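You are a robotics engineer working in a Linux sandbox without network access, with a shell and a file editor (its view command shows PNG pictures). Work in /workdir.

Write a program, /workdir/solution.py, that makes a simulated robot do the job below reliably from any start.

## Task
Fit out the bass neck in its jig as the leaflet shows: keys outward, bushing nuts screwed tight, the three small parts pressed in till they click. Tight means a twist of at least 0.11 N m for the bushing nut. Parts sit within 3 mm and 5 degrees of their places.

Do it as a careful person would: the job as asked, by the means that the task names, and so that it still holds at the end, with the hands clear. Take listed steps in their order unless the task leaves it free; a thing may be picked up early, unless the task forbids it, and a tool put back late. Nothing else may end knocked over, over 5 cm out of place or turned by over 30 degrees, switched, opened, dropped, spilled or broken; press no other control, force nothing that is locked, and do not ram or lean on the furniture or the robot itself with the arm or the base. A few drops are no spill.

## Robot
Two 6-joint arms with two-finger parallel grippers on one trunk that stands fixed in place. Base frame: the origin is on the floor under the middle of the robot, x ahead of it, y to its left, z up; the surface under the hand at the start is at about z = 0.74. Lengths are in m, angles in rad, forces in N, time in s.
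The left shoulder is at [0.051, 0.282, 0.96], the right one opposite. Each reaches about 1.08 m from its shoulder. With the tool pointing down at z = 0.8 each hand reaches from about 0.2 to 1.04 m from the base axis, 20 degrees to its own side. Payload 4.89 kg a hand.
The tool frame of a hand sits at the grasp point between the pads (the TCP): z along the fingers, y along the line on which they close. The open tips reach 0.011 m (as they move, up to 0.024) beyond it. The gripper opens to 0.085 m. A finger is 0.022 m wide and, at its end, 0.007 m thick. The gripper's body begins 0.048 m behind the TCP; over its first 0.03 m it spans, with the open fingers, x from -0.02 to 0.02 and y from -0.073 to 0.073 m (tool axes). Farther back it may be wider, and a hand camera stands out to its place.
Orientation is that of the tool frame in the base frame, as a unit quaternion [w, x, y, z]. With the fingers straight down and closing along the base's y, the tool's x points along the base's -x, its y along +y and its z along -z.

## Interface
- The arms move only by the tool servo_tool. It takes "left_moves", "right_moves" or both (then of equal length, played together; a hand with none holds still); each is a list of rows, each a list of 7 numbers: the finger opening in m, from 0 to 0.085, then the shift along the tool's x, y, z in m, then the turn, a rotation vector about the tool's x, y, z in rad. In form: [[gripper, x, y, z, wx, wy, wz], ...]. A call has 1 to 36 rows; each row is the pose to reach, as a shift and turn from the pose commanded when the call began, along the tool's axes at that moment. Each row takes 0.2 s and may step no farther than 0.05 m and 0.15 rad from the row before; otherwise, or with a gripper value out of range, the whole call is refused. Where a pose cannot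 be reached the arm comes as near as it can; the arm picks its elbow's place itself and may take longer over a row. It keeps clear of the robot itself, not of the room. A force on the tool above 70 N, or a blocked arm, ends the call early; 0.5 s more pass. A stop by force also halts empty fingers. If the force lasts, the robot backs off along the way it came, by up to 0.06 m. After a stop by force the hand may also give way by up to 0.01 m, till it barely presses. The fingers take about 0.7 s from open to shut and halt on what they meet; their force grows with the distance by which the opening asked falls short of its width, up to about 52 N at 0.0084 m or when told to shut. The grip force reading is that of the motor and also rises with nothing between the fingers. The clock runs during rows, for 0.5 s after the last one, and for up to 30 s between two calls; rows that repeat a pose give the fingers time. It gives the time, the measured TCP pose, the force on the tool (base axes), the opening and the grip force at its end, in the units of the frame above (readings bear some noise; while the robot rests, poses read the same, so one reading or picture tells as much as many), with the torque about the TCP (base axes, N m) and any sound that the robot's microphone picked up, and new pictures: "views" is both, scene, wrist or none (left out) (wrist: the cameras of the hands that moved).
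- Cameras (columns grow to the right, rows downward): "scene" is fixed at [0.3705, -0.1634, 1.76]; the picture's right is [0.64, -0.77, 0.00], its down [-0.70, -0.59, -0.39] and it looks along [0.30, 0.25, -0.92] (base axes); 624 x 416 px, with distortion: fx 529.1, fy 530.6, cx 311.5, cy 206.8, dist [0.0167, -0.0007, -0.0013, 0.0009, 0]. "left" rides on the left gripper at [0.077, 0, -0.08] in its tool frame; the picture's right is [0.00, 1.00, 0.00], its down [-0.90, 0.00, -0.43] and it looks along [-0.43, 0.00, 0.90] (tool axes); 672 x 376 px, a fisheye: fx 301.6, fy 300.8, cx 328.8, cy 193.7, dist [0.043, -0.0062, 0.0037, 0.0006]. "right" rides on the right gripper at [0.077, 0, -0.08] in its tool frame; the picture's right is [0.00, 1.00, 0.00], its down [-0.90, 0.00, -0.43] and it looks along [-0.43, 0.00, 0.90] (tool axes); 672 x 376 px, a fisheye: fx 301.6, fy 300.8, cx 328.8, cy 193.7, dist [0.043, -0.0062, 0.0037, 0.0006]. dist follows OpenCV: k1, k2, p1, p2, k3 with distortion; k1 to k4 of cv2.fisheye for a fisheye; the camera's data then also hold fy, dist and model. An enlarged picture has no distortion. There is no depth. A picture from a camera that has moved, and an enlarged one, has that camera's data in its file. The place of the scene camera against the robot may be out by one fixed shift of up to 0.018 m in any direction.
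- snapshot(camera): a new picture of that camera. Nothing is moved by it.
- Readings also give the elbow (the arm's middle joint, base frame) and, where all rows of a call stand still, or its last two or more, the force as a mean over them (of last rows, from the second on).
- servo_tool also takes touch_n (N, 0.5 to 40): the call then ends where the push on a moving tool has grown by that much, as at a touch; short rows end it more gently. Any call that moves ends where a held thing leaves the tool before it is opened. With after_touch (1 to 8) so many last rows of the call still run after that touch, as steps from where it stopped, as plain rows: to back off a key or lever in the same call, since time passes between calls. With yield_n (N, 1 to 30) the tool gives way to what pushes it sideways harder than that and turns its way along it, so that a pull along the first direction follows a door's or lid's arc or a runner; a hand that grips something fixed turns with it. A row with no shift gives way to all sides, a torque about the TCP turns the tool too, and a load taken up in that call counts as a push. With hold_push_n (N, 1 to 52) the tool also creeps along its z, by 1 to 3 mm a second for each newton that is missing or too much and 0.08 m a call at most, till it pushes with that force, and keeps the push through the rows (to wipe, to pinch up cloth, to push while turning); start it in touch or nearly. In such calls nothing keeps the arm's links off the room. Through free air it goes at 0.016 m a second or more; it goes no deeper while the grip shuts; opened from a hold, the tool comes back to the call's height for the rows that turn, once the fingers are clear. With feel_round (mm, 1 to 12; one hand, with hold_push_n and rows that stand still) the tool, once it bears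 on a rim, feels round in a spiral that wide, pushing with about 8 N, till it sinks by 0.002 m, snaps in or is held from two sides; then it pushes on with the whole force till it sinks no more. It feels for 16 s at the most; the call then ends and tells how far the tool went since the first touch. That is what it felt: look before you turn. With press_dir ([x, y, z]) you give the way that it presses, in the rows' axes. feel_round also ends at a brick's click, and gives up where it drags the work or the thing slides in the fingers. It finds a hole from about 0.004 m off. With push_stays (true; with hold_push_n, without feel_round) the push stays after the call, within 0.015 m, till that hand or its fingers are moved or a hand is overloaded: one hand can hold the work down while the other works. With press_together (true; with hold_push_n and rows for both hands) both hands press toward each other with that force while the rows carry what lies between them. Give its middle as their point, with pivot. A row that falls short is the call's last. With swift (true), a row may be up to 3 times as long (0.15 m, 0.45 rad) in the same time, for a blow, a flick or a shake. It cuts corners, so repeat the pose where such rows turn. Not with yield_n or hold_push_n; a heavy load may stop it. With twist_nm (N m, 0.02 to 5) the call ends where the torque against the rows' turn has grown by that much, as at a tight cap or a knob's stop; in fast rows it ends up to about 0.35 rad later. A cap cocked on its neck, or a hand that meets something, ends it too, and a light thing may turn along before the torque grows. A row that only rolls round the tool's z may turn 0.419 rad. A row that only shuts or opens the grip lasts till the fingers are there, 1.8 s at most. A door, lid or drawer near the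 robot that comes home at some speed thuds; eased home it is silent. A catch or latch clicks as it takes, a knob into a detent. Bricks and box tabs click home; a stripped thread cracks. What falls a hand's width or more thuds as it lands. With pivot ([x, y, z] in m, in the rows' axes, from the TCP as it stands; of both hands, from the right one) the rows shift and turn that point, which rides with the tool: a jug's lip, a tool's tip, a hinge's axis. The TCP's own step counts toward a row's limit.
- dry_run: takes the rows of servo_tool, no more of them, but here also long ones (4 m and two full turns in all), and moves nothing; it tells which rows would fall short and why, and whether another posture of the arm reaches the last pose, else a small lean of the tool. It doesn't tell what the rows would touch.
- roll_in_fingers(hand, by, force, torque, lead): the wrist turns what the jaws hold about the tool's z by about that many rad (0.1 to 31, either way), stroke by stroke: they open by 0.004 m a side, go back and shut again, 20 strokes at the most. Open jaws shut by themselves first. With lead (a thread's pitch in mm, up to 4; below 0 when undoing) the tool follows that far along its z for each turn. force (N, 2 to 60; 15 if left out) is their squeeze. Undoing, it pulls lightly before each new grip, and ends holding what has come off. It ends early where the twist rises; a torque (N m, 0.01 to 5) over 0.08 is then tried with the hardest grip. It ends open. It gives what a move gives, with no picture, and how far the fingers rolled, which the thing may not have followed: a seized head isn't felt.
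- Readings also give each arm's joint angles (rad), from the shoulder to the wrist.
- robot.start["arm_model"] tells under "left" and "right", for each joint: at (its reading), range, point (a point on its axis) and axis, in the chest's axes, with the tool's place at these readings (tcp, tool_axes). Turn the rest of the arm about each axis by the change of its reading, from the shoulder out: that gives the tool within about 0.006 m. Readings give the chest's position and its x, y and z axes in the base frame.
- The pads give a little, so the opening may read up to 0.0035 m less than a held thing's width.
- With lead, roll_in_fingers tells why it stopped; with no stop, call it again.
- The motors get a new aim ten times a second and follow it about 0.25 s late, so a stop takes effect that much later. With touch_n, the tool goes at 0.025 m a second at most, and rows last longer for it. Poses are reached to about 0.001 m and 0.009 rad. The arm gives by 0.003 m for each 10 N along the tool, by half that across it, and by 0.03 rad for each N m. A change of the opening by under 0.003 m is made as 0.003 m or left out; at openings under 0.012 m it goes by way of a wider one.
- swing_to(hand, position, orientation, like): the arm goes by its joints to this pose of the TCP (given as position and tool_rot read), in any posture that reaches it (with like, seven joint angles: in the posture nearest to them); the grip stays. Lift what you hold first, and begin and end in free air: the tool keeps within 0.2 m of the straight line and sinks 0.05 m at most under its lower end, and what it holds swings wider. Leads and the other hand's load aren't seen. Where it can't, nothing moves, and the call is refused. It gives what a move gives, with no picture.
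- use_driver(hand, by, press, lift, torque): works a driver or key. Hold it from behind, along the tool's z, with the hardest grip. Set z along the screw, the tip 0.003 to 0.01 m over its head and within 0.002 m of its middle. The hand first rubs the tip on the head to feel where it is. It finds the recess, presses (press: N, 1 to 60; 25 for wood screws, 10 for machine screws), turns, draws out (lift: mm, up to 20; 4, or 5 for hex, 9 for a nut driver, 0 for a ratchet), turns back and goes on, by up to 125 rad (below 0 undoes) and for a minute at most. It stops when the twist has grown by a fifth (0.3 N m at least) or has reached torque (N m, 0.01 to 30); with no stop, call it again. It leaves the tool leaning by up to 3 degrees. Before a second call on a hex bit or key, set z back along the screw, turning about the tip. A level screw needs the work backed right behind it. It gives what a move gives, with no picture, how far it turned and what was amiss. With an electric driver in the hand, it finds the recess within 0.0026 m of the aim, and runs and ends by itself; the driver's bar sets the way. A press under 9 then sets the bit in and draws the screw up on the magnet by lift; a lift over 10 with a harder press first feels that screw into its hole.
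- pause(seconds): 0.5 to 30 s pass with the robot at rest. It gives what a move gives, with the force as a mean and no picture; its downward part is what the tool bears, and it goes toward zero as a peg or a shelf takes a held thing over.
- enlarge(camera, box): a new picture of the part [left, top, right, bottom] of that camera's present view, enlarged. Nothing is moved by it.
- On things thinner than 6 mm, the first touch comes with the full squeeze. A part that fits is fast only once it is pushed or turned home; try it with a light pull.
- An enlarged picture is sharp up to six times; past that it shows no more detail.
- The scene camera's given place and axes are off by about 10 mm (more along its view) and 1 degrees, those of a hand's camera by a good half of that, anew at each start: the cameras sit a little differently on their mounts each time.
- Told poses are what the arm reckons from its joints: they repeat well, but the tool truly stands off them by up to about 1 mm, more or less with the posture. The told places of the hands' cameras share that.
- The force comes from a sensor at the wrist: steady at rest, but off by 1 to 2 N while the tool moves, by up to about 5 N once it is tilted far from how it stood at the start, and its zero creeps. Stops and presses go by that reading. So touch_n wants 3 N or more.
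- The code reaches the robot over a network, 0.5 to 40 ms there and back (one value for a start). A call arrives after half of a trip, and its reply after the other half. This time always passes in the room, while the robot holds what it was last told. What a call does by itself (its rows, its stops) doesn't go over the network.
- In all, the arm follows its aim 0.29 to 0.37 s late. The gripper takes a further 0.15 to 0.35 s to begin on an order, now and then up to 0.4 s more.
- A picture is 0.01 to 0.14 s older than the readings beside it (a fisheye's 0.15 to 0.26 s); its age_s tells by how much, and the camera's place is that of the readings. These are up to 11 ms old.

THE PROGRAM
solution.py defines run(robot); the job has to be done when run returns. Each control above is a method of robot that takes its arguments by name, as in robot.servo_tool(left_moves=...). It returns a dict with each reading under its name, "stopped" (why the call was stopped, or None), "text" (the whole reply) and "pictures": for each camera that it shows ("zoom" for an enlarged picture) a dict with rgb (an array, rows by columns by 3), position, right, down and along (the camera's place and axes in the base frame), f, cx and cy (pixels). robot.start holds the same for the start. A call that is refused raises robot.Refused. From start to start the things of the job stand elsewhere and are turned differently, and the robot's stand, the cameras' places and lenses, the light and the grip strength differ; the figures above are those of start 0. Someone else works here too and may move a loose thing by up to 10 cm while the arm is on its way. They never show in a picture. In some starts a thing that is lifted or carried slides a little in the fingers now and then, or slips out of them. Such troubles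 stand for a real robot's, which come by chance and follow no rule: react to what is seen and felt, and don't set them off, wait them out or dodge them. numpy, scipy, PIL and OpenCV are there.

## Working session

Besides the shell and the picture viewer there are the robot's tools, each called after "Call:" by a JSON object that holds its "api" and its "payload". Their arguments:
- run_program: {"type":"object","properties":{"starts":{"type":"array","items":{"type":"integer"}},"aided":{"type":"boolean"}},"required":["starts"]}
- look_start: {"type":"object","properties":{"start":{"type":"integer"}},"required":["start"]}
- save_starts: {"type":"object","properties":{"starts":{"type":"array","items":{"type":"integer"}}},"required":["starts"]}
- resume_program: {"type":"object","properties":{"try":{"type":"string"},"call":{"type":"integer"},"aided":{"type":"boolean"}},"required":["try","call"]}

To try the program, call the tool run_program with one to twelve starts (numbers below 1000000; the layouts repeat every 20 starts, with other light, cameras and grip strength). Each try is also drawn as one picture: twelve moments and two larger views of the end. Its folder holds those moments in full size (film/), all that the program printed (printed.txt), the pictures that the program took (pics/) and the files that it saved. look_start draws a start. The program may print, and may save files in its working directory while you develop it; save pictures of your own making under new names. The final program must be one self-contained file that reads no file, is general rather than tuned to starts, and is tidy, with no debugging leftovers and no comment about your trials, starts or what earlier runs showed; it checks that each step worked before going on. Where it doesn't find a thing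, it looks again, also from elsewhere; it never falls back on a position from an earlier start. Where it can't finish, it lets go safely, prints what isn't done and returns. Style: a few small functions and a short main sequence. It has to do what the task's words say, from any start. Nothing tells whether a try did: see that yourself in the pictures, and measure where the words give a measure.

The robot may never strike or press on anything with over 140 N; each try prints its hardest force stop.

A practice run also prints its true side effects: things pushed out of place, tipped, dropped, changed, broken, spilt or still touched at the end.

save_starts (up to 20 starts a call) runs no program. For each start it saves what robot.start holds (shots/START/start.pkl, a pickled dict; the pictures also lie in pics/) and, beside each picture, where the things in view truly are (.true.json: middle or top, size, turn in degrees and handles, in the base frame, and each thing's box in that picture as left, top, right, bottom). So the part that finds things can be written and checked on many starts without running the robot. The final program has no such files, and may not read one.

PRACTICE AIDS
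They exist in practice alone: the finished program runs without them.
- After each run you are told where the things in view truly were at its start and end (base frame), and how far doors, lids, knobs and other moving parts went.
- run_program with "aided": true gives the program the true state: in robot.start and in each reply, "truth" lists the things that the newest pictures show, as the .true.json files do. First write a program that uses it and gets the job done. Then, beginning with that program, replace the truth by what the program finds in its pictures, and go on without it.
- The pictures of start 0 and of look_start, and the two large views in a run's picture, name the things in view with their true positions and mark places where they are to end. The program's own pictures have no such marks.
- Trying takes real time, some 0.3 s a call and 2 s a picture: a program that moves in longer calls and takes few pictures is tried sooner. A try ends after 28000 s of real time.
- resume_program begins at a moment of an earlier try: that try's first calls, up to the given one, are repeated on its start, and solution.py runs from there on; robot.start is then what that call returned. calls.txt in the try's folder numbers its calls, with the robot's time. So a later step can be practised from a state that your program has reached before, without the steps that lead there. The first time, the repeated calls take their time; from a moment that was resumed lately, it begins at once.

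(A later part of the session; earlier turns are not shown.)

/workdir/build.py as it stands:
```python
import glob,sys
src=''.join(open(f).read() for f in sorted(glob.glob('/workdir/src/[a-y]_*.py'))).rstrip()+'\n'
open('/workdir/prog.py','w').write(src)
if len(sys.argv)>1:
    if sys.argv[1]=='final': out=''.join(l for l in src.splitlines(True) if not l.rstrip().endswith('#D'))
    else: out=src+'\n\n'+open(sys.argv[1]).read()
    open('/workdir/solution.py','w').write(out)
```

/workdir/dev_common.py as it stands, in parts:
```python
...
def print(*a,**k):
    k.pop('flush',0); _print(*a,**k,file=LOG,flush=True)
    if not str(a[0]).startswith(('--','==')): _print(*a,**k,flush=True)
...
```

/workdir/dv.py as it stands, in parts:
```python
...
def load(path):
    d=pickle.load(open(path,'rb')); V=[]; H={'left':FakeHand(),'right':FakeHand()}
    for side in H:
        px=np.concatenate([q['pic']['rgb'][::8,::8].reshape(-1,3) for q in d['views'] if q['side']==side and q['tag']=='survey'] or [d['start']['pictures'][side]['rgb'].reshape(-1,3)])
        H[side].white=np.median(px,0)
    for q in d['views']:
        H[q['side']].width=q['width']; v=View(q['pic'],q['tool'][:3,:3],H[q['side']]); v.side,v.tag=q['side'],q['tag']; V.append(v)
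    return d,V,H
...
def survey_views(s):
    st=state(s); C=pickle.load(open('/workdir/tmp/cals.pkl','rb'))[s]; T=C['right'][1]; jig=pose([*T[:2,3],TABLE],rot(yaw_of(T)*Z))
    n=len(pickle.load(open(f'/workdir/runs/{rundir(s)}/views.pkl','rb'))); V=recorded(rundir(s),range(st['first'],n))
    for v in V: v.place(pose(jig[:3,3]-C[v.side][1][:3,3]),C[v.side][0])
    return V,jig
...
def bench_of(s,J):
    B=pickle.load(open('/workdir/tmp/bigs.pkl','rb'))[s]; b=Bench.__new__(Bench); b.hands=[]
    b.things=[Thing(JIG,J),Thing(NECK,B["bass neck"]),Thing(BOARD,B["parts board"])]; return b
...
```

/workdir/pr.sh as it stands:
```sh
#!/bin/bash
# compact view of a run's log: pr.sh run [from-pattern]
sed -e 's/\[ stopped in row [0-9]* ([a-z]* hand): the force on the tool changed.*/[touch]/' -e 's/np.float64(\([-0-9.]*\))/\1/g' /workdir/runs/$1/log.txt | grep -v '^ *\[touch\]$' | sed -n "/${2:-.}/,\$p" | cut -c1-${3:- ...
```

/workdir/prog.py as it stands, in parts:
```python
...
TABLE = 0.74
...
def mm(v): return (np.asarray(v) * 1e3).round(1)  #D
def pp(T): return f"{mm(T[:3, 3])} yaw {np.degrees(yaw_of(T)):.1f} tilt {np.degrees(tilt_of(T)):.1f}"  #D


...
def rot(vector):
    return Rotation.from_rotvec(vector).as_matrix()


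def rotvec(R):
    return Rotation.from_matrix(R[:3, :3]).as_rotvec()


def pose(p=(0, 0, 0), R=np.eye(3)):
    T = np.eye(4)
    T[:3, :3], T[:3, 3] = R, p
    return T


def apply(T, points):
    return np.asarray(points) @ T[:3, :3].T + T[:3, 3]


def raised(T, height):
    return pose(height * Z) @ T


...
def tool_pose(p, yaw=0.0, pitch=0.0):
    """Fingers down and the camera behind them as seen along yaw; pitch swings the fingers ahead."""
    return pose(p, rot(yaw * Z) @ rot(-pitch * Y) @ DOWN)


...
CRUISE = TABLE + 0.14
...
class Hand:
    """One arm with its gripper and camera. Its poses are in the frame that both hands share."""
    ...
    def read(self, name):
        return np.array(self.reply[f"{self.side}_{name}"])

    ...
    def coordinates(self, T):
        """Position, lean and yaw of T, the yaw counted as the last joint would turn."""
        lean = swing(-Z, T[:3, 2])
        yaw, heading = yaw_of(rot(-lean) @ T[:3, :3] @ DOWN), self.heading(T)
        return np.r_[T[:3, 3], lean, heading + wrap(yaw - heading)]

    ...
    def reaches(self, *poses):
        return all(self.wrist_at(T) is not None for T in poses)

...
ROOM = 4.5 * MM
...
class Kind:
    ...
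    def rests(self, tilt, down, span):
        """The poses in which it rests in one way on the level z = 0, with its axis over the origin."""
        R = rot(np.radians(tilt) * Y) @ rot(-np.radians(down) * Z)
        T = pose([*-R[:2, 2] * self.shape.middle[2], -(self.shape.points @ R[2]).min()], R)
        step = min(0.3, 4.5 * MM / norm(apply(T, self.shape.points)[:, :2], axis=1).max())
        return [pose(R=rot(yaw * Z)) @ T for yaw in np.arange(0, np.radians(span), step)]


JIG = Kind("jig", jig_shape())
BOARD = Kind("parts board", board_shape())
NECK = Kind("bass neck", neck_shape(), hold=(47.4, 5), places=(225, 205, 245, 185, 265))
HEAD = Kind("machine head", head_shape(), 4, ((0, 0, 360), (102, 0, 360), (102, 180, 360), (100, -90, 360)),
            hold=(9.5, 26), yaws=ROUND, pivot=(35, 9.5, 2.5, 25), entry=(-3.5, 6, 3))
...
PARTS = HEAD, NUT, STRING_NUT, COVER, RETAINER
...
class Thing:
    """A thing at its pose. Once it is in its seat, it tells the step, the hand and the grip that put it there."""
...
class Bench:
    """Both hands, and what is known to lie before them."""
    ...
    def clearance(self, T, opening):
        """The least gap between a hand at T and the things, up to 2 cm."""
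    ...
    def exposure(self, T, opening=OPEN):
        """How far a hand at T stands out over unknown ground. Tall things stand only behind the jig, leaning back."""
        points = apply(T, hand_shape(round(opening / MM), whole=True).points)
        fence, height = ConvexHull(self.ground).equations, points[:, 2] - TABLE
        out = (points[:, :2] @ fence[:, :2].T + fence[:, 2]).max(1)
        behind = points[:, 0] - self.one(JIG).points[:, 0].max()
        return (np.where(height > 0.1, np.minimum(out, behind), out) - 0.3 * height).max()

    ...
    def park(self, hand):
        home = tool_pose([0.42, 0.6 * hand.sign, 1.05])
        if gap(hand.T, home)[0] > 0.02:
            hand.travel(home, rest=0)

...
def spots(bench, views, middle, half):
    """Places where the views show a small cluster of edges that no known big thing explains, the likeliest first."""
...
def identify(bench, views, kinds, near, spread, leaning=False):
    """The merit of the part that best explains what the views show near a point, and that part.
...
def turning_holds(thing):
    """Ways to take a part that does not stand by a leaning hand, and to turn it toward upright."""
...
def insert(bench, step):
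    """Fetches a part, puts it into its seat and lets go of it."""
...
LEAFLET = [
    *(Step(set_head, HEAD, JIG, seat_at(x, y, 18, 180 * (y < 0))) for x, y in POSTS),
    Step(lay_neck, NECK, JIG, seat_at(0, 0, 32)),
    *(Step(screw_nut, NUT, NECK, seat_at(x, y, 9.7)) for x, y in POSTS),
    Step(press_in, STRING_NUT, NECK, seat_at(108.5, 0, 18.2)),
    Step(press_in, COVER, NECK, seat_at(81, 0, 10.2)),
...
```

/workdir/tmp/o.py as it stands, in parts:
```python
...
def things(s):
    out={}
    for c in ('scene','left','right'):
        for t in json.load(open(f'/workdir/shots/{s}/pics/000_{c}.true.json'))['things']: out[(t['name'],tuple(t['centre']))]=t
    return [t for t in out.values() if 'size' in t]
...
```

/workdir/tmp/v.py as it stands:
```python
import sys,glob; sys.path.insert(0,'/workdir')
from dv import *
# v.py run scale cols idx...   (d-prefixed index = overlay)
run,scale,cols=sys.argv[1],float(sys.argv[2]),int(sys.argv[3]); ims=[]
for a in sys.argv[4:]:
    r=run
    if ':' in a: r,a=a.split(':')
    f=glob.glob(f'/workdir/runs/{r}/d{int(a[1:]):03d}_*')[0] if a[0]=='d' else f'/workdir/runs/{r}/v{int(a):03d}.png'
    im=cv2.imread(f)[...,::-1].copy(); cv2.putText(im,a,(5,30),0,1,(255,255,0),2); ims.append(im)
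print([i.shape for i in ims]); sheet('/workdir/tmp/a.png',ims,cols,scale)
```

View /workdir/tmp/a.png

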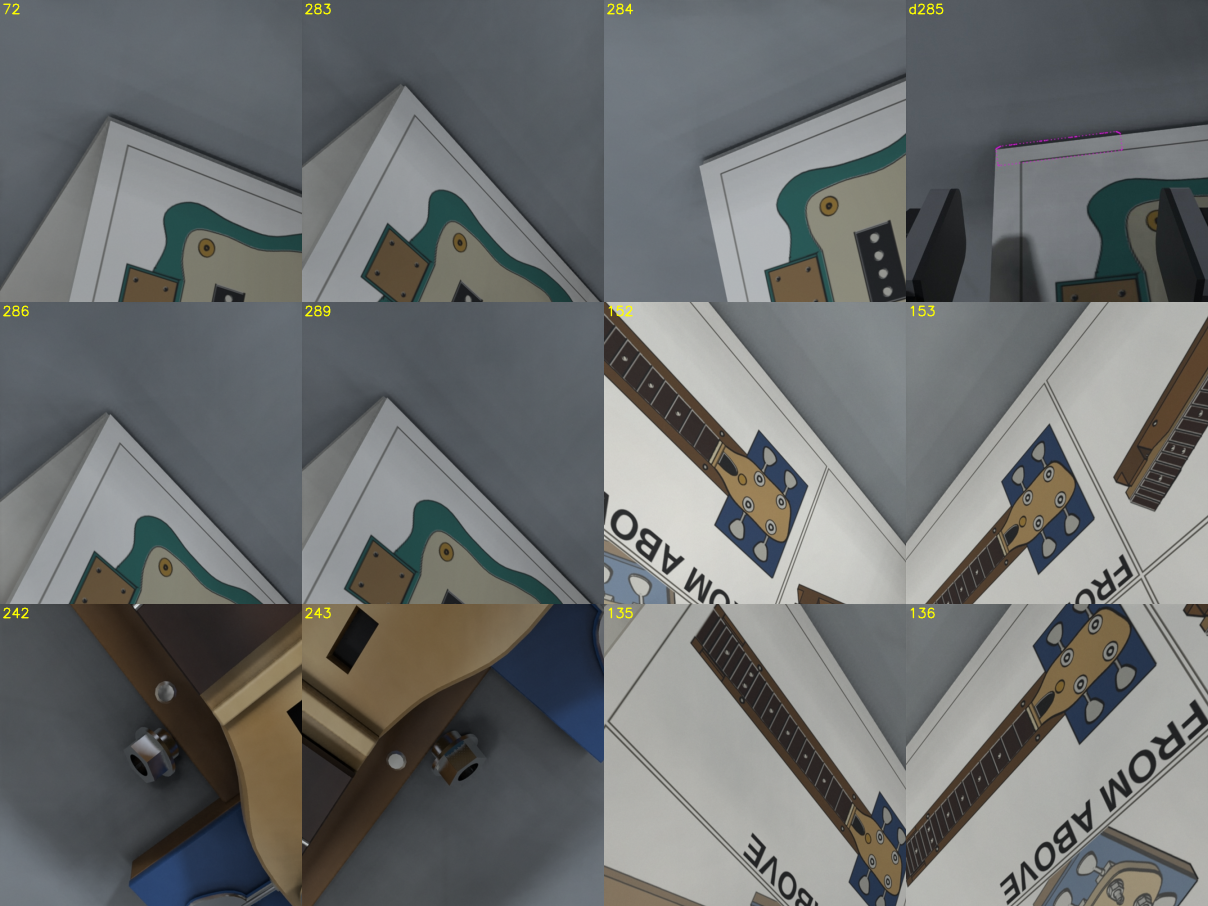

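```bash
cd /workdir && cat exd.py t21.py t22.py; cat tmp/o.py | head -30; ls runs | tr '\n' ' '
```

```text
"examine cases from logs"
from dv import *
import re,os
def parse(p):
    m=re.match(r"\[(.*)\] yaw (\S+) tilt (\S+)",p); return np.array(m[1].split(),float)*MM,np.radians(float(m[2])),float(m[3])
def cases(run):
    f=f'runs/{run}/log.txt'; f=f if os.path.exists(f) else f'runs/{run}/printed.txt'
    b=Bench.__new__(Bench); b.hands=[]; b.things=[]; b.ground=np.array([[0,.2],[0,-.2]]); s=int(run.split('start')[1])
    if os.path.exists(f'runs/{run}/state00.pkl'): J=pickle.load(open(f'runs/{run}/state00.pkl','rb'))['things'][0][1]
    else:
        T=pickle.load(open('tmp/cals.pkl','rb'))[20+s%20]['right'][1]; J=pose([*T[:2,3],TABLE],rot(yaw_of(T)*Z)); R=pickle.load(open(f'runs/{run}/views.pkl','rb'))
        J=refine(recorded(run,[i for i in range(len(R)) if R[i]['span']==.33]),JIG.shape,J)
    b.things=[Thing(JIG,J)]
    for l in open(f):
        if m:=re.search(r'big ([a-z ]+) ([\d.]+) (.*)',l):
            p,y,_=parse(m[3])
            if float(m[2])>.55: b.things=b.things+[Thing(NECK if 'neck' in m[1] else BOARD,pose(p,rot(y*Z)))]
        if 'neck in' in l: b.things=[t for t in b.things if t.kind is not NECK]+[Thing(NECK,J@LEAFLET[4].seat)]
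        if m:=re.search(r"examine ([\d.]+) \('([a-z ]+)', '(.*)'\) \[(.*)\]",l):
            yield b,float(m[1]),SMALL[m[2]],parse(m[3]),[int(x) for x in m[4].split(',')]
from exd import *
run='023_start3'; ims=[]
for b,m,k,(p,y,tilt),idx in cases(run):
    if idx[0]!=109: continue
    V=recorded(run,idx); near=V[0].target; print(mm(near),b.levels(near))
    for lie in [*k.lies,(100,30,360),(80,0,360)]:
        poses=[pose([*near[:2],h])@T for h in b.levels(near) for T in k.rests(*lie)]
        for sc,T in scan(V,k.shape,poses,square(.012,1.5*MM))[:4]:
            U=refine(V,k.shape,T,RESTING,(2,1.4,1,.7,.4)); e=evidence(V,k.shape,U); print(lie,f'{sc:.2f} {e:.2f}',pp(U),mm(apply(U,k.shape.middle)-near))
            if e>.42 and len(ims)<12: ims+=[cut(v,draw(v,[(k.shape,U)]),near,110) for v in V]
sheet('tmp/m.png',[cut(v,v.rgb,near,110) for v in V]+ims,6)
from exd import *
import resource
run='023_start3'; b=list(cases(run))[-1][0]; b.things=[t for t in b.things if t.kind is not NECK]
for first in (121,149,177):
    V=recorded(run,range(first,first+28)); middle=b.one(JIG).T[:3,3]+[-.03,-.14,.015]; o=b.solids(middle,within=1); sh=NECK.shape
    t0=time.time(); e,F=find_aslant(V,sh,middle,(.36,.56),o); print(mm(apply(F,sh.middle)),f'{time.time()-t0:.0f}s',resource.getrusage(0).ru_maxrss//1024)
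import json,numpy as np
def things(s):
    out={}
    for c in ('scene','left','right'):
        for t in json.load(open(f'/workdir/shots/{s}/pics/000_{c}.true.json'))['things']: out[(t['name'],tuple(t['centre']))]=t
    return [t for t in out.values() if 'size' in t]
if __name__=='__main__':
  small=('machine head','bushing nut','string nut','truss rod cover','string retainer')
  print({t['name']:t['size'] for s in range(20) for t in things(s) if t['name'] not in small})
  for s in range(20):
    T=things(s); row=[]
    for o in T:
        if o['name'] in small or o['name'] in('parts board',): continue
        a=np.radians(o['yaw']); R=np.array([[np.cos(a),np.sin(a)],[-np.sin(a),np.cos(a)]])
        ds=[(np.linalg.norm((abs(R@(np.array(p['centre'][:2])-o['centre'][:2]))-np.array(o['size'][:2])/2).clip(0)),p['name']) for p in T if p['name'] in small]
        d,n=min(ds)
        if d<.11: row.append(f"{o['name'][:18]}:{d*1e3:.0f}({n[:8]})")
    print(s,len([p for p in T if p['name'] in small]),row)
002_start0 003_start0 004_start0 005_start0 006_start14 006_start19 006_start5 007_start0 008_start0 009_start0 010_start0 011_start0 012_start0 013_start0 014_start0 015_start0 016_start0 017_start0 018_start0 019_start0 020_start20 020_start21 020_start22 020_start23 020_start24 020_start25 020_start26 020_start27 020_start28 020_start29 021_start30 021_start31 021_start32 021_start33 021_start34 021_start35 021_start36 021_start37 021_start38 021_start39 022_start0 022_start1 023_start11 023_start12 023_start14 023_start16 023_start18 023_start19 023_start2 023_start3 023_start4 023_start5 024_start11 024_start12 024_start14 024_start19 024_start3 024_start5 
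```

```bash
cd /workdir && cp prog.py tmp/prog_v3.py && cp -r src tmp/src_v3 && cat > t23.py <<'EOF'
# survey-level candidates for all kinds, cached
from dv import *
import os
cv2.setNumThreads(1)
for s in map(int,sys.argv[1:]):
    V,J=survey_views(s); b=bench_of(s,J); middle=J[:3,3]+[-.03,-.14,.01]; out=[]; t0=time.time()
    for near in spots(b,V,middle,np.array([.33,.53])):
        for k in PARTS:
            m,t=identify(b,V,[k],near,.02)
            if m>.45: out.append((near,k.name,m,t.T))
    pickle.dump(out,open(f'tmp/cand{s}.pkl','wb')); print(s,len(out),f'{time.time()-t0:.0f}s',flush=True)
EOF
export OMP_NUM_THREADS=1 OPENBLAS_NUM_THREADS=1; nohup python3 t23.py 39 25 32 34 35 29 30 21 23 26 > tmp/t23a.txt 2>&1 &
cd /workdir; cat > t24.py <<'EOF'
from dv import *
import types
def bench_from(path):
    d=pickle.load(open(f'/workdir/runs/{path}.pkl','rb')); b=Bench.__new__(Bench); b.hands=[]
    KINDS={k.name:k for k in (JIG,BOARD,NECK,*PARTS)}
    for q in d['hands']:
        h=Hand.__new__(Hand); h.__dict__.update(q); h.robot=types.SimpleNamespace(start=d['start']); h.load=None; b.hands.append(h)
    b.things=[Thing(KINDS[t[0]],t[1],None if t[2] is None else LEAFLET[t[2]],None if t[3] is None else b.hands[t[3]],t[4],t[5]) for t in d['things']]
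    b.ground,b.lost_at,b.neck_place=d['ground'],d['lost_at'],d['neck_place']; return b
if __name__=='__main__':
    b=bench_from('024_start5/state04')
    for t in b.things: print(t.kind.name,pp(t.T))
    for lie in HEAD.lies[1:]:
      for yaw in (0,90,180,270):
        T=pose([.4,-.347,TABLE])@pose(R=rot(np.radians(yaw)*Z))@HEAD.rests(*lie)[0]; t=Thing(HEAD,T); b.things.append(t)
        print(lie,yaw,pp(T),'key z',mm(apply(T,[0,.05,.007])[2]-TABLE))
        for w,U,width,pitch in turning_holds(t):
            print('   ',f'{w:.2f}',pp(U),np.degrees(pitch).round(),[(h.reaches(U),mm(b.clearance(U,width+2*ROOM)),mm(b.exposure(U,width))) for h in b.hands])
        b.things.remove(t)
EOF
python3 t24.py; python3 tmp/v.py 024_start5 0.45 4 95 96 d99 d100 107 108 d111 d112
```

```text
jig [561.9  101.12 740.  ] yaw -89.90 tilt 0.00
bass neck [699.22 -41.87 740.02] yaw -94.48 tilt 0.01
parts board [525.68 253.41 740.01] yaw -86.26 tilt 0.01
string retainer [402.96  67.96 740.29] yaw 169.56 tilt 0.00
bushing nut [400.5  244.43 755.13] yaw 107.26 tilt 177.49
bushing nut [395.17 304.05 740.79] yaw -153.02 tilt 0.00
bushing nut [562.94 -69.15 752.38] yaw 9.03 tilt 0.00
bushing nut [570.12 -14.94 752.95] yaw 169.54 tilt 0.00
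string nut [750.8  248.36 743.17] yaw -79.22 tilt 88.57
truss rod cover [717.78 140.42 741.11] yaw -106.22 tilt 0.00
machine head [ 500.89 -416.48  739.48] yaw 104.04 tilt 0.00
machine head [586.85 127.17 758.  ] yaw -89.90 tilt 0.00
machine head [536.86 127.08 758.  ] yaw 90.10 tilt 0.00
(102, 0, 360) 0 [ 374.08 -347.    755.7 ] yaw 0.00 tilt 102.00 key z 14.24
    3.74 [ 419.6  -347.    766.99] yaw 180.00 tilt 155.00 -62.0 [(True, np.float64(1.66), np.float64(-97.64)), (False, np.float64(1.66), np.float64(-97.64))]
(102, 0, 360) 90 [ 400.   -372.92  755.7 ] yaw 90.00 tilt 102.00 key z 14.24
    3.74 [ 400.   -327.4   766.99] yaw -90.00 tilt 155.00 -62.0 [(True, np.float64(1.66), np.float64(-140.1)), (True, np.float64(1.66), np.float64(-140.1))]
(102, 0, 360) 180 [ 425.92 -347.    755.7 ] yaw 180.00 tilt 102.00 key z 14.24
    3.74 [ 380.4  -347.    766.99] yaw -0.00 tilt 155.00 -62.0 [(True, np.float64(1.66), np.float64(-97.64)), (False, np.float64(1.66), np.float64(-97.64))]
(102, 0, 360) 270 [ 400.   -321.08  755.7 ] yaw -90.00 tilt 102.00 key z 14.24
    3.74 [ 400.   -366.6   766.99] yaw 90.00 tilt 155.00 -62.0 [(False, np.float64(1.66), np.float64(-3.48)), (True, np.float64(1.66), np.float64(-3.48))]
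(102, 180, 360) 0 [ 374.08 -347.    755.7 ] yaw -180.00 tilt 102.00 key z 14.24
    3.74 [ 419.6  -347.    766.99] yaw 180.00 tilt 155.00 -62.0 [(True, np.float64(1.66), np.float64(-97.64)), (False, np.float64(1.66), np.float64(-97.64))]
(102, 180, 360) 90 [ 400.   -372.92  755.7 ] yaw -90.00 tilt 102.00 key z 14.24
    3.74 [ 400.   -327.4   766.99] yaw -90.00 tilt 155.00 -62.0 [(True, np.float64(1.66), np.float64(-140.1)), (True, np.float64(1.66), np.float64(-140.1))]
(102, 180, 360) 180 [ 425.92 -347.    755.7 ] yaw 0.00 tilt 102.00 key z 14.24
    3.74 [ 380.4  -347.    766.99] yaw -0.00 tilt 155.00 -62.0 [(True, np.float64(1.66), np.float64(-97.64)), (False, np.float64(1.66), np.float64(-97.64))]
(102, 180, 360) 270 [ 400.   -321.08  755.7 ] yaw 90.00 tilt 102.00 key z 14.24
    3.74 [ 400.   -366.6   766.99] yaw 90.00 tilt 155.00 -62.0 [(False, np.float64(1.66), np.float64(-3.48)), (True, np.float64(1.66), np.float64(-3.48))]
(100, -90, 360) 0 [ 373.9  -347.    754.97] yaw 90.00 tilt 100.00 key z 63.0
    3.77 [ 420.67 -347.    766.99] yaw 180.00 tilt 155.00 -62.0 [(True, np.float64(1.66), np.float64(-97.64)), (False, np.float64(1.66), np.float64(-97.64))]
(100, -90, 360) 90 [ 400.   -373.1   754.97] yaw 180.00 tilt 100.00 key z 63.0
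    3.77 [ 400.   -326.33  766.99] yaw -90.00 tilt 155.00 -62.0 [(True, np.float64(1.66), np.float64(-141.17)), (True, np.float64(1.66), np.float64(-141.17))]
(100, -90, 360) 180 [ 426.1  -347.    754.97] yaw -90.00 tilt 100.00 key z 63.0
    3.77 [ 379.33 -347.    766.99] yaw -0.00 tilt 155.00 -62.0 [(True, np.float64(1.66), np.float64(-97.64)), (False, np.float64(1.66), np.float64(-97.64))]
(100, -90, 360) 270 [ 400.   -320.9   754.97] yaw -0.00 tilt 100.00 key z 63.0
    3.77 [ 400.   -367.67  766.99] yaw 90.00 tilt 155.00 -62.0 [(False, np.float64(1.66), np.float64(-2.4)), (True, np.float64(1.66), np.float64(-2.4))]
[(672, 672, 3), (672, 672, 3), (672, 672, 3), (672, 672, 3), (672, 672, 3), (672, 672, 3), (672, 672, 3), (672, 672, 3)]
```

View /workdir/tmp/a.png

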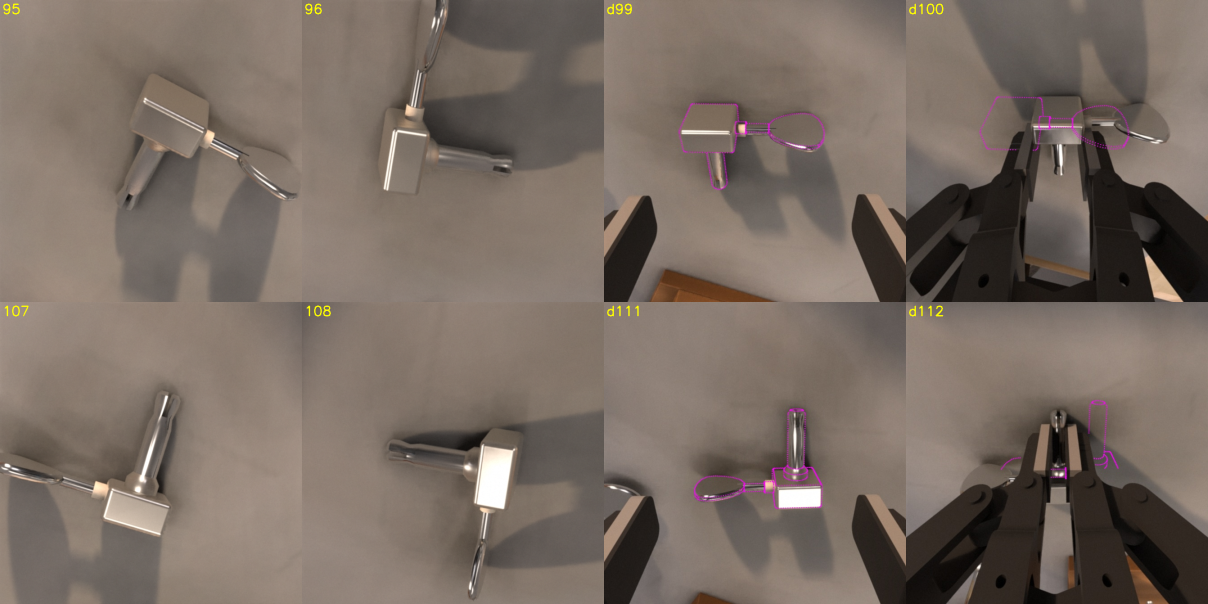

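```bash
cd /workdir && ./pr.sh 024_start5 "state 8" 200 | grep -v "^ *$" | grep -v spot | tail -50; python3 - <<'EOF'
from t24 import *
for st in ('024_start11/state06','024_start11/state07','024_start19/state09','024_start19/state10','024_start19/state11'):
    b=bench_from(st); print(st)
    for h in b.hands: print('  ',h.side,h.coordinates(h.T).round(3),h.read('joint angles'),h.read('elbow'))
R=pickle.load(open('runs/024_start11/views.pkl','rb'))
for i in range(119,166): q=R[i]; print(i,q['side'],q['call'],mm(q['target']),mm(q['told_tool'][:3,3]),np.degrees(np.arccos(-q['told_tool'][2,2])).round())
EOF
```

```text
    examine 0.69 ('machine head', '[ 403.6 -348.8  753.3] yaw 175.7 tilt 99.4') [297, 298]
    survey 4 [299]
    examine 0.92 ('machine head', '[ 403.2 -348.2  755.9] yaw -177.8 tilt 103.5') [303, 304]
    examine 0.96 ('machine head', '[ 403.2 -348.6  755.2] yaw -179.2 tilt 103.1') [305, 306]
    merit -0.01 of 48
    pick right machine head 307 e 0.50 [ 0.1 -0.1 -0. ] yaw -0
      down False [-0.3  0.   0.2]
      grip 19.5 of 72.1 38.9 [-0.8 -0.8  3.4] [-0.4  0.1  1.4]
    merit 2.84 of 88
    set down [ 397.8 -326.   756.2] yaw -178.9 tilt 103.1 [ 0.1 -0.3  4.8] yaw -0 pitch 0
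    examine 0.39 ('machine head', '[ 408.6 -338.7  755.2] yaw 174.7 tilt 101.5') [309, 310]
    survey 4 [311]
    examine 0.79 ('machine head', '[ 405.9 -349.9  751.9] yaw -177.1 tilt 86.9') [315, 316]
    examine 0.78 ('machine head', '[ 406.1 -350.   751.8] yaw -177.9 tilt 88.2') [317, 318]
    survey 4 [319]
    examine 0.77 ('machine head', '[ 406.3 -350.1  751.2] yaw -176.3 tilt 86.9') [323, 324]
    survey 28 [325]
    examine 0.77 ('machine head', '[ 406.5 -350.1  751.5] yaw -177.6 tilt 88.4') [353, 354]
    examine 0.00 None []
    examine 0.00 None [355, 356]
    survey 28 [357]
    examine 0.78 ('machine head', '[ 406.2 -350.3  751.5] yaw -177.7 tilt 87.9') [385, 386]
Trouble: the right hand has not got to where it should: None
== state 9 at call 1227, real 7524 s, cpu 4381 s, sim 3723.1
-- step 2 machine head
    survey 4 [387]
    examine 0.81 ('machine head', '[ 406.  -350.   751.6] yaw -177.4 tilt 86.6') [391, 392]
    examine 0.76 ('machine head', '[ 406.3 -350.2  751.4] yaw -178.1 tilt 88.0') [393, 394]
    survey 4 [395]
    examine 0.79 ('machine head', '[ 406.  -350.1  751.7] yaw -176.9 tilt 86.6') [399, 400]
    examine 0.78 ('machine head', '[ 405.9 -349.9  751.8] yaw -177.5 tilt 87.6') [401, 402]
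    merit 3.77 of 100
Trouble: the left hand has not got to where it should: None
== state 10 at call 1271, real 7894 s, cpu 4627 s, sim 3923.2
-- step 2 machine head
    examine 0.78 ('machine head', '[ 406.2 -350.2  751.3] yaw -178.4 tilt 87.8') [403, 404]
    survey 4 [405]
    examine 0.78 ('machine head', '[ 406.1 -350.1  751. ] yaw -176.5 tilt 87.1') [409, 410]
    survey 28 [411]
    examine 0.79 ('machine head', '[ 406.2 -350.   751.1] yaw -178.3 tilt 87.4') [439, 440]
    examine 0.79 ('machine head', '[ 406.1 -350.1  751.1] yaw -177.3 tilt 87.0') [441, 442]
    merit 3.78 of 100
Trouble: the left hand has not got to where it should: None
== state 11 at call 1369, real 8769 s, cpu 5325 s, sim 4217.4
-- step 2 machine head
    examine 0.79 ('machine head', '[ 405.9 -350.2  751.9] yaw -176.9 tilt 86.5') [443, 444]
    merit 3.78 of 100
Trouble: the left hand has not got to where it should: None
== state 12 at call 1383, real 8817 s, cpu 5340 s, sim 4269.2
RESULT left: [2, 3, 4, 5, 6, 7, 8, 9, 10, 11] real 8824 s
024_start11/state06
   left [ 0.42   0.6    1.05  -0.004 -0.006  0.    -0.002] [-0.812 -0.255  0.     2.028  1.775  1.564 -0.813] [-0.0091  0.3372  1.371 ]
   right [ 0.565 -0.226  0.881 -0.007 -0.004  0.    -1.564] [0.119 0.281 0.    1.967 2.25  1.578 1.682] [ 0.1759 -0.399   1.3679]
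024_start11/state07
   left [ 0.726 -0.006  0.968 -0.004 -0.084  0.    -0.002] [0.408 0.71  0.    1.07  1.859 1.6   0.405] [0.311  0.3039 1.2819]
   right [ 0.42  -0.6    1.051  0.004 -0.002  0.     0.002] [-0.808 -0.251  0.     2.025  1.772  1.567 -0.81 ] [-0.0079 -0.339   1.3721]
024_start19/state09
   left [ 0.421  0.601  1.051 -0.002 -0.006  0.    -0.006] [-0.806 -0.248  0.     2.025  1.778  1.566 -0.812] [-0.0069  0.3399  1.3721]
   right [ 0.853 -0.199  0.876  0.034 -0.076  0.     0.5  ] [ 0.099  0.86   0.     1.042  1.983  1.546 -0.4  ] [ 0.3799 -0.3811  1.237 ]
024_start19/state10
   left [ 0.42   0.601  1.052 -0.002 -0.006  0.    -0.006] [-0.806 -0.248  0.     2.021  1.775  1.566 -0.812] [-0.0069  0.3399  1.3721]
   right [ 0.849 -0.204  0.877 -0.033 -0.068  0.    -0.489] [0.113 0.862 0.    1.033 1.958 1.611 0.602] [ 0.3798 -0.3769  1.237 ]
024_start19/state11
   left [ 0.421  0.601  1.05  -0.004 -0.006  0.    -0.004] [-0.806 -0.248  0.     2.025  1.777  1.564 -0.81 ] [-0.0068  0.34    1.3719]
   right [ 0.265 -0.53   0.88  -0.05  -0.046  0.    -0.81 ] [-1.133 -0.738  0.     2.728  2.054  1.552 -0.323] [-0.055  -0.1582  1.2739]
119 right 453 [ 333.38 -538.26  750.  ] [ 327.4  -538.13  961.98] 5.0
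120 right 455 [ 466.71 -538.26  750.  ] [ 461.5  -538.29  961.68] 5.0
121 right 457 [ 600.04 -538.26  750.  ] [ 594.4  -537.89  961.18] 5.0
122 right 459 [ 733.38 -538.26  750.  ] [ 727.3  -537.99  961.18] 5.0
123 right 461 [ 733.38 -404.92  750.  ] [ 727.4  -404.49  961.38] 5.0
124 right 463 [ 600.04 -404.92  750.  ] [ 594.5  -404.79  961.38] 5.0
125 right 465 [ 466.71 -404.92  750.  ] [ 461.1  -404.39  961.68] 5.0
126 right 467 [ 333.38 -404.92  750.  ] [ 327.9  -404.59  961.88] 5.0
127 right 469 [ 333.38 -271.59  750.  ] [ 327.5  -271.59  961.58] 5.0
128 right 471 [ 466.71 -271.59  750.  ] [ 461.2  -271.49  961.68] 5.0
129 right 473 [ 600.04 -271.59  750.  ] [ 594.4  -271.39  961.38] 5.0
130 right 475 [ 733.38 -271.59  750.  ] [ 727.8  -271.59  961.08] 5.0
131 right 477 [ 733.38 -138.26  750.  ] [ 727.8  -138.44  961.58] 5.0
132 right 479 [ 600.04 -138.26  750.  ] [ 594.4  -138.24  961.38] 5.0
133 right 481 [ 466.71 -138.26  750.  ] [ 461.1  -138.44  962.08] 5.0
134 right 483 [ 333.38 -138.26  750.  ] [ 327.7  -138.74  961.88] 5.0
135 left 488 [333.38  -4.92 750.  ] [323.84  -5.17 963.95] 5.0
136 left 490 [466.71  -4.92 750.  ] [457.04  -4.87 964.55] 5.0
137 left 492 [600.04  -4.92 750.  ] [590.74  -5.37 965.25] 5.0
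138 right 499 [ 333.38 -538.26  750.  ] [ 327.6  -537.88  961.85] 4.0
139 right 501 [ 466.71 -538.26  750.  ] [ 461.6  -538.48  961.45] 4.0
140 right 503 [ 600.04 -538.26  750.  ] [ 594.6  -538.48  960.95] 4.0
141 right 505 [ 733.38 -538.26  750.  ] [ 727.8  -538.18  961.05] 4.0
142 right 507 [ 733.38 -404.92  750.  ] [ 727.7  -404.88  961.45] 4.0
143 right 509 [ 600.04 -404.92  750.  ] [ 594.5  -405.28  961.45] 4.0
144 right 511 [ 466.71 -404.92  750.  ] [ 461.2  -404.58  961.35] 4.0
145 right 513 [ 333.38 -404.92  750.  ] [ 328.1  -404.58  961.55] 4.0
146 right 515 [ 333.38 -271.59  750.  ] [ 327.5  -271.38  962.05] 4.0
147 right 517 [ 466.71 -271.59  750.  ] [ 461.5  -271.38  961.45] 4.0
148 right 519 [ 600.04 -271.59  750.  ] [ 594.6  -271.68  961.35] 4.0
149 right 521 [ 733.38 -271.59  750.  ] [ 727.5  -271.88  960.65] 4.0
150 right 523 [ 733.38 -138.26  750.  ] [ 727.6  -138.48  960.75] 4.0
151 right 525 [ 600.04 -138.26  750.  ] [ 594.5  -138.38  961.25] 4.0
152 right 527 [ 466.71 -138.26  750.  ] [ 461.4  -138.58  961.25] 4.0
153 right 529 [ 333.38 -138.26  750.  ] [ 327.6  -138.38  961.65] 4.0
154 left 534 [333.38  -4.92 750.  ] [326.1   -4.62 961.98] 5.0
155 left 536 [466.71  -4.92 750.  ] [458.8   -4.72 962.08] 5.0
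156 left 538 [600.04  -4.92 750.  ] [592.4   -4.82 962.28] 5.0
157 left 540 [733.38  -4.92 750.  ] [725.8   -5.12 962.58] 5.0
158 left 542 [733.38 128.41 750.  ] [725.9  128.48 962.48] 5.0
159 left 544 [600.04 128.41 750.  ] [592.7  128.58 962.58] 5.0
160 left 546 [466.71 128.41 750.  ] [459.   128.58 962.28] 5.0
161 left 548 [333.38 128.41 750.  ] [325.8  128.38 962.08] 5.0
162 left 550 [333.38 261.74 750.  ] [326.   261.88 962.48] 5.0
163 left 552 [466.71 261.74 750.  ] [459.   262.08 961.88] 5.0
164 left 554 [600.04 261.74 750.  ] [592.1  261.88 962.58] 5.0
165 left 556 [733.38 261.74 750.  ] [ 641.45  261.99 1006.02] 19.0
```

```bash
cd /workdir && cat > dev_j.py <<'EOF'
import sys; sys.path.insert(0,'/workdir')
def dry(robot,hand,G):
    way=[raised(G,max(0,CRUISE-G[2,3])),G]
    path=hand.path(way[0],step=.06); path=[path[int(k)] for k in np.linspace(0,len(path)-1,min(len(path),12))]+[G]
    rows=[[0.03,*map(float,(inv(hand.commanded)@T)[:3,3]),*map(float,rotvec(inv(hand.commanded)@T))] for T in path]
    try: return robot.dry_run(**{f'{hand.side}_moves':rows})
    except robot.Refused as e: return dict(text='REFUSED '+str(e))
def run(robot):
    b=Bench(robot)
    for h in b.hands: b.park(h)
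    L,R=b.hands
    r=dry(robot,L,tool_pose([.38,-.35,.77],0,np.radians(25))); print(r)
    for x in (.33,.4,.5,.65,.8):
      for y in (.1,-.1,-.25,-.35,-.5):
        for pitch in (0,25,-62):
            G=tool_pose([x,y,.77],0,np.radians(pitch))
            r=dry(robot,L,G); print(x,y,pitch,L.reaches(G),r['text'][:230].replace('\n',' '))
EOF
python3 build.py dev_j.py; cat tmp/t23a.txt
```

```text
(no output)
```

Call:
{"api": "run_program", "payload": {"starts": [5], "aided": true}}

```text
start 5: the program ran to its end; ended at 11 s after 79 calls; force stops 0; side effects: none; picture: runs/025_start5/film.png
truly, at the start (base frame, m): bass neck middle [0.684, -0.231, 0.752], turned -94.0 degrees; machine head middle [0.382, -0.097, 0.766], turned -55.0 degrees; machine head middle [0.348, -0.331, 0.766], turned 10.0 degrees; machine head middle [0.362, -0.191, 0.766], turned 147.0 degrees; machine head middle [0.478, -0.421, 0.766], turned 103.0 degrees; bushing nut middle [0.401, 0.245, 0.748], turned 8.0 degrees; bushing nut middle [0.57, -0.014, 0.76], turned 109.0 degrees; bushing nut middle [0.395, 0.305, 0.748], turned 28.0 degrees; bushing nut middle [0.563, -0.068, 0.76], turned 129.0 degrees; string nut middle [0.752, 0.243, 0.743], turned 106.0 degrees; truss rod cover middle [0.718, 0.142, 0.744], turned -106.0 degrees; string retainer middle [0.403, 0.069, 0.749], turned 49.0 degrees; parts board middle [0.526, 0.254, 0.749], turned -86.0 degrees; bass neck leaflet middle [0.857, -0.052, 0.879], turned -89.0 degrees; bass body middle [0.586, 0.527, 0.767], turned -90.0 degrees
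truly, at the end (base frame, m): bass neck middle [0.684, -0.231, 0.752], turned -94.0 degrees; machine head middle [0.382, -0.097, 0.766], turned -55.0 degrees; machine head middle [0.348, -0.331, 0.766], turned 10.0 degrees; machine head middle [0.362, -0.191, 0.766], turned 147.0 degrees; machine head middle [0.478, -0.421, 0.766], turned 103.0 degrees; bushing nut middle [0.401, 0.245, 0.748], turned 8.0 degrees; bushing nut middle [0.57, -0.014, 0.76], turned 109.0 degrees; bushing nut middle [0.395, 0.305, 0.748], turned 28.0 degrees; bushing nut middle [0.563, -0.068, 0.76], turned 129.0 degrees; string nut middle [0.752, 0.243, 0.743], turned 106.0 degrees; truss rod cover middle [0.718, 0.142, 0.744], turned -106.0 degrees; string retainer middle [0.403, 0.069, 0.749], turned 49.0 degrees; sticker roll middle [0.405, -0.74, 0.814], turned -90.0 degrees; clothes brush middle [0.315, -0.725, 0.818], turned -82.0 degrees; folded orange t-shirt middle [0.357, -0.727, 0.792], turned -90.0 degrees; folded orange t-shirt middle [0.37, -0.728, 0.771], turned -89.0 degrees
1 is at the shoulder); short by 0.005 m and 0.0 rad; no clear posture reaches the last pose from here)
0.8 0.1 0 True every row is in reach
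0.8 0.1 25 True every row is in reach
0.8 0.1 -62 False left hand would fall short: row 10, 11, 12, 13 (row 10: joint 3 at its end (1 is at the shoulder); short by 0.081 m and 0.14 rad; no clear posture reaches the last pose from here)
0.8 -0.1 0 True every row is in reach
0.8 -0.1 25 True every row is in reach
0.8 -0.1 -62 False left hand would fall short: row 9, 10, 11, 12, 13 (row 9: joint 3 at its end (1 is at the shoulder); short by 0.059 m and 0.087 rad; no clear posture reaches the last pose from here)
0.8 -0.25 0 False left hand would fall short: row 11, 12, 13 (row 11: joint 3 at its end (1 is at the shoulder); short by 0.061 m and 0.0 rad; no clear posture reaches the last pose from here)
0.8 -0.25 25 False left hand would fall short: row 12, 13 (row 12: joint 3 at its end (1 is at the shoulder); short by 0.012 m and 0.0 rad; no clear posture reaches the last pose from here; it does with the tool turned by [-0.332, -0.367, -0.157] ra
0.8 -0.25 -62 False left hand would fall short: row 8, 9, 10, 11, 12, 13 (row 8: joint 3 at its end (1 is at the shoulder); short by 0.006 m and 0.0 rad; no clear posture reaches the last pose from here)
0.8 -0.35 0 False left hand would fall short: row 10, 11, 12, 13 (row 10: joint 3 at its end (1 is at the shoulder); short by 0.081 m and 0.0 rad; no clear posture reaches the last pose from here)
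0.8 -0.35 25 False left hand would fall short: row 11, 12, 13 (row 11: joint 3 at its end (1 is at the shoulder); short by 0.063 m and 0.035 rad; no clear posture reaches the last pose from here)
0.8 -0.35 -62 False left hand would fall short: row 8, 9, 10, 11, 12, 13 (row 8: joint 3 at its end (1 is at the shoulder); short by 0.026 m and 0.035 rad; no clear posture reaches the last pose from here)
0.8 -0.5 0 False left hand would fall short: row 9, 10, 11, 12, 13 (row 9: joint 3 at its end (1 is at the shoulder); short by 0.1 m and 0.0 rad; no clear posture reaches the last pose from here)
0.8 -0.5 25 False left hand would fall short: row 9, 10, 11, 12, 13 (row 9: joint 3 at its end (1 is at the shoulder); short by 0.03 m and 0.0 rad; no clear posture reaches the last pose from here)
0.8 -0.5 -62 False left hand would fall short: row 8, 9, 10, 11, 12, 13 (row 8: joint 3 at its end (1 is at the shoulder); short by 0.114 m and 0.122 rad; no clear posture reaches the last pose from here)
```

```bash
cd /workdir && head -1 runs/025_start5/printed.txt | cut -c1-1200; tail -n +2 runs/025_start5/printed.txt | grep -v "True every" | grep -v "False left hand would" | cut -c1-220
```

```text
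{'stopped': None, 'text': 'left hand would fall short: row 13 (row 13: the arm would meet the other arm; short by 0.11 m and 0.0 rad; no clear posture reaches the last pose from here; it does with the tool turned by [-0.175, 0.192, -0.07] rad about the base axes)', 'left hand would fall short': 'row 13 (row 13: the arm would meet the other arm; short by 0.11 m and 0.0 rad; no clear posture reaches the last pose from here; it does with the tool turned by [-0.175, 0.192, -0.07] rad about the base axes)', 'truth': [{'name': 'bass neck', 'centre': [0.684, -0.231, 0.752], 'size': [0.504, 0.081, 0.025], 'yaw': -94.0, 'tilt': 0, 'foot_top_z': [0.74, 0.765]}, {'name': 'machine head', 'centre': [0.382, -0.097, 0.766], 'size': [0.03, 0.072, 0.053], 'yaw': -55.0, 'tilt': 0, 'foot_top_z': [0.74, 0.793]}, {'name': 'machine head', 'centre': [0.348, -0.331, 0.766], 'size': [0.03, 0.072, 0.053], 'yaw': 10.0, 'tilt': 0, 'foot_top_z': [0.74, 0.793]}, {'name': 'machine head', 'centre': [0.362, -0.191, 0.766], 'size': [0.03, 0.072, 0.053], 'yaw': 147.0, 'tilt': 0, 'foot_top_z': [0.74, 0.793]}, {'name': 'machine head', 'centre': [0.478, -0.421, 0.766], 'size': [0.03, 0.072, 0.053], 'yaw': 103.0, 'tilt'
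0.33 -0.25 25 True left hand would fall short: row 12, 13 (row 12: the arm would meet the other arm; short by 0.008 m and 0.0 rad; no clear posture reaches the last pose from here; it does with the tool turned by [-0.244
0.33 -0.35 0 True left hand would fall short: row 11, 12, 13 (row 11: the arm would meet the other arm; short by 0.005 m and 0.0 rad; another posture of the arm reaches the last pose)
0.33 -0.35 25 True left hand would fall short: row 10, 11, 12, 13 (row 10: the arm would meet the other arm; short by 0.007 m and 0.0 rad; no clear posture reaches the last pose from here; it does with the tool turned by
0.4 -0.35 25 True left hand would fall short: row 13 (row 13: the arm would meet the other arm; short by 0.09 m and 0.0 rad; no clear posture reaches the last pose from here; it does with the tool turned by [-0.244, 0.0,
0.65 0.1 -62 False every row is in reach
0.65 -0.35 25 False every row is in reach
```

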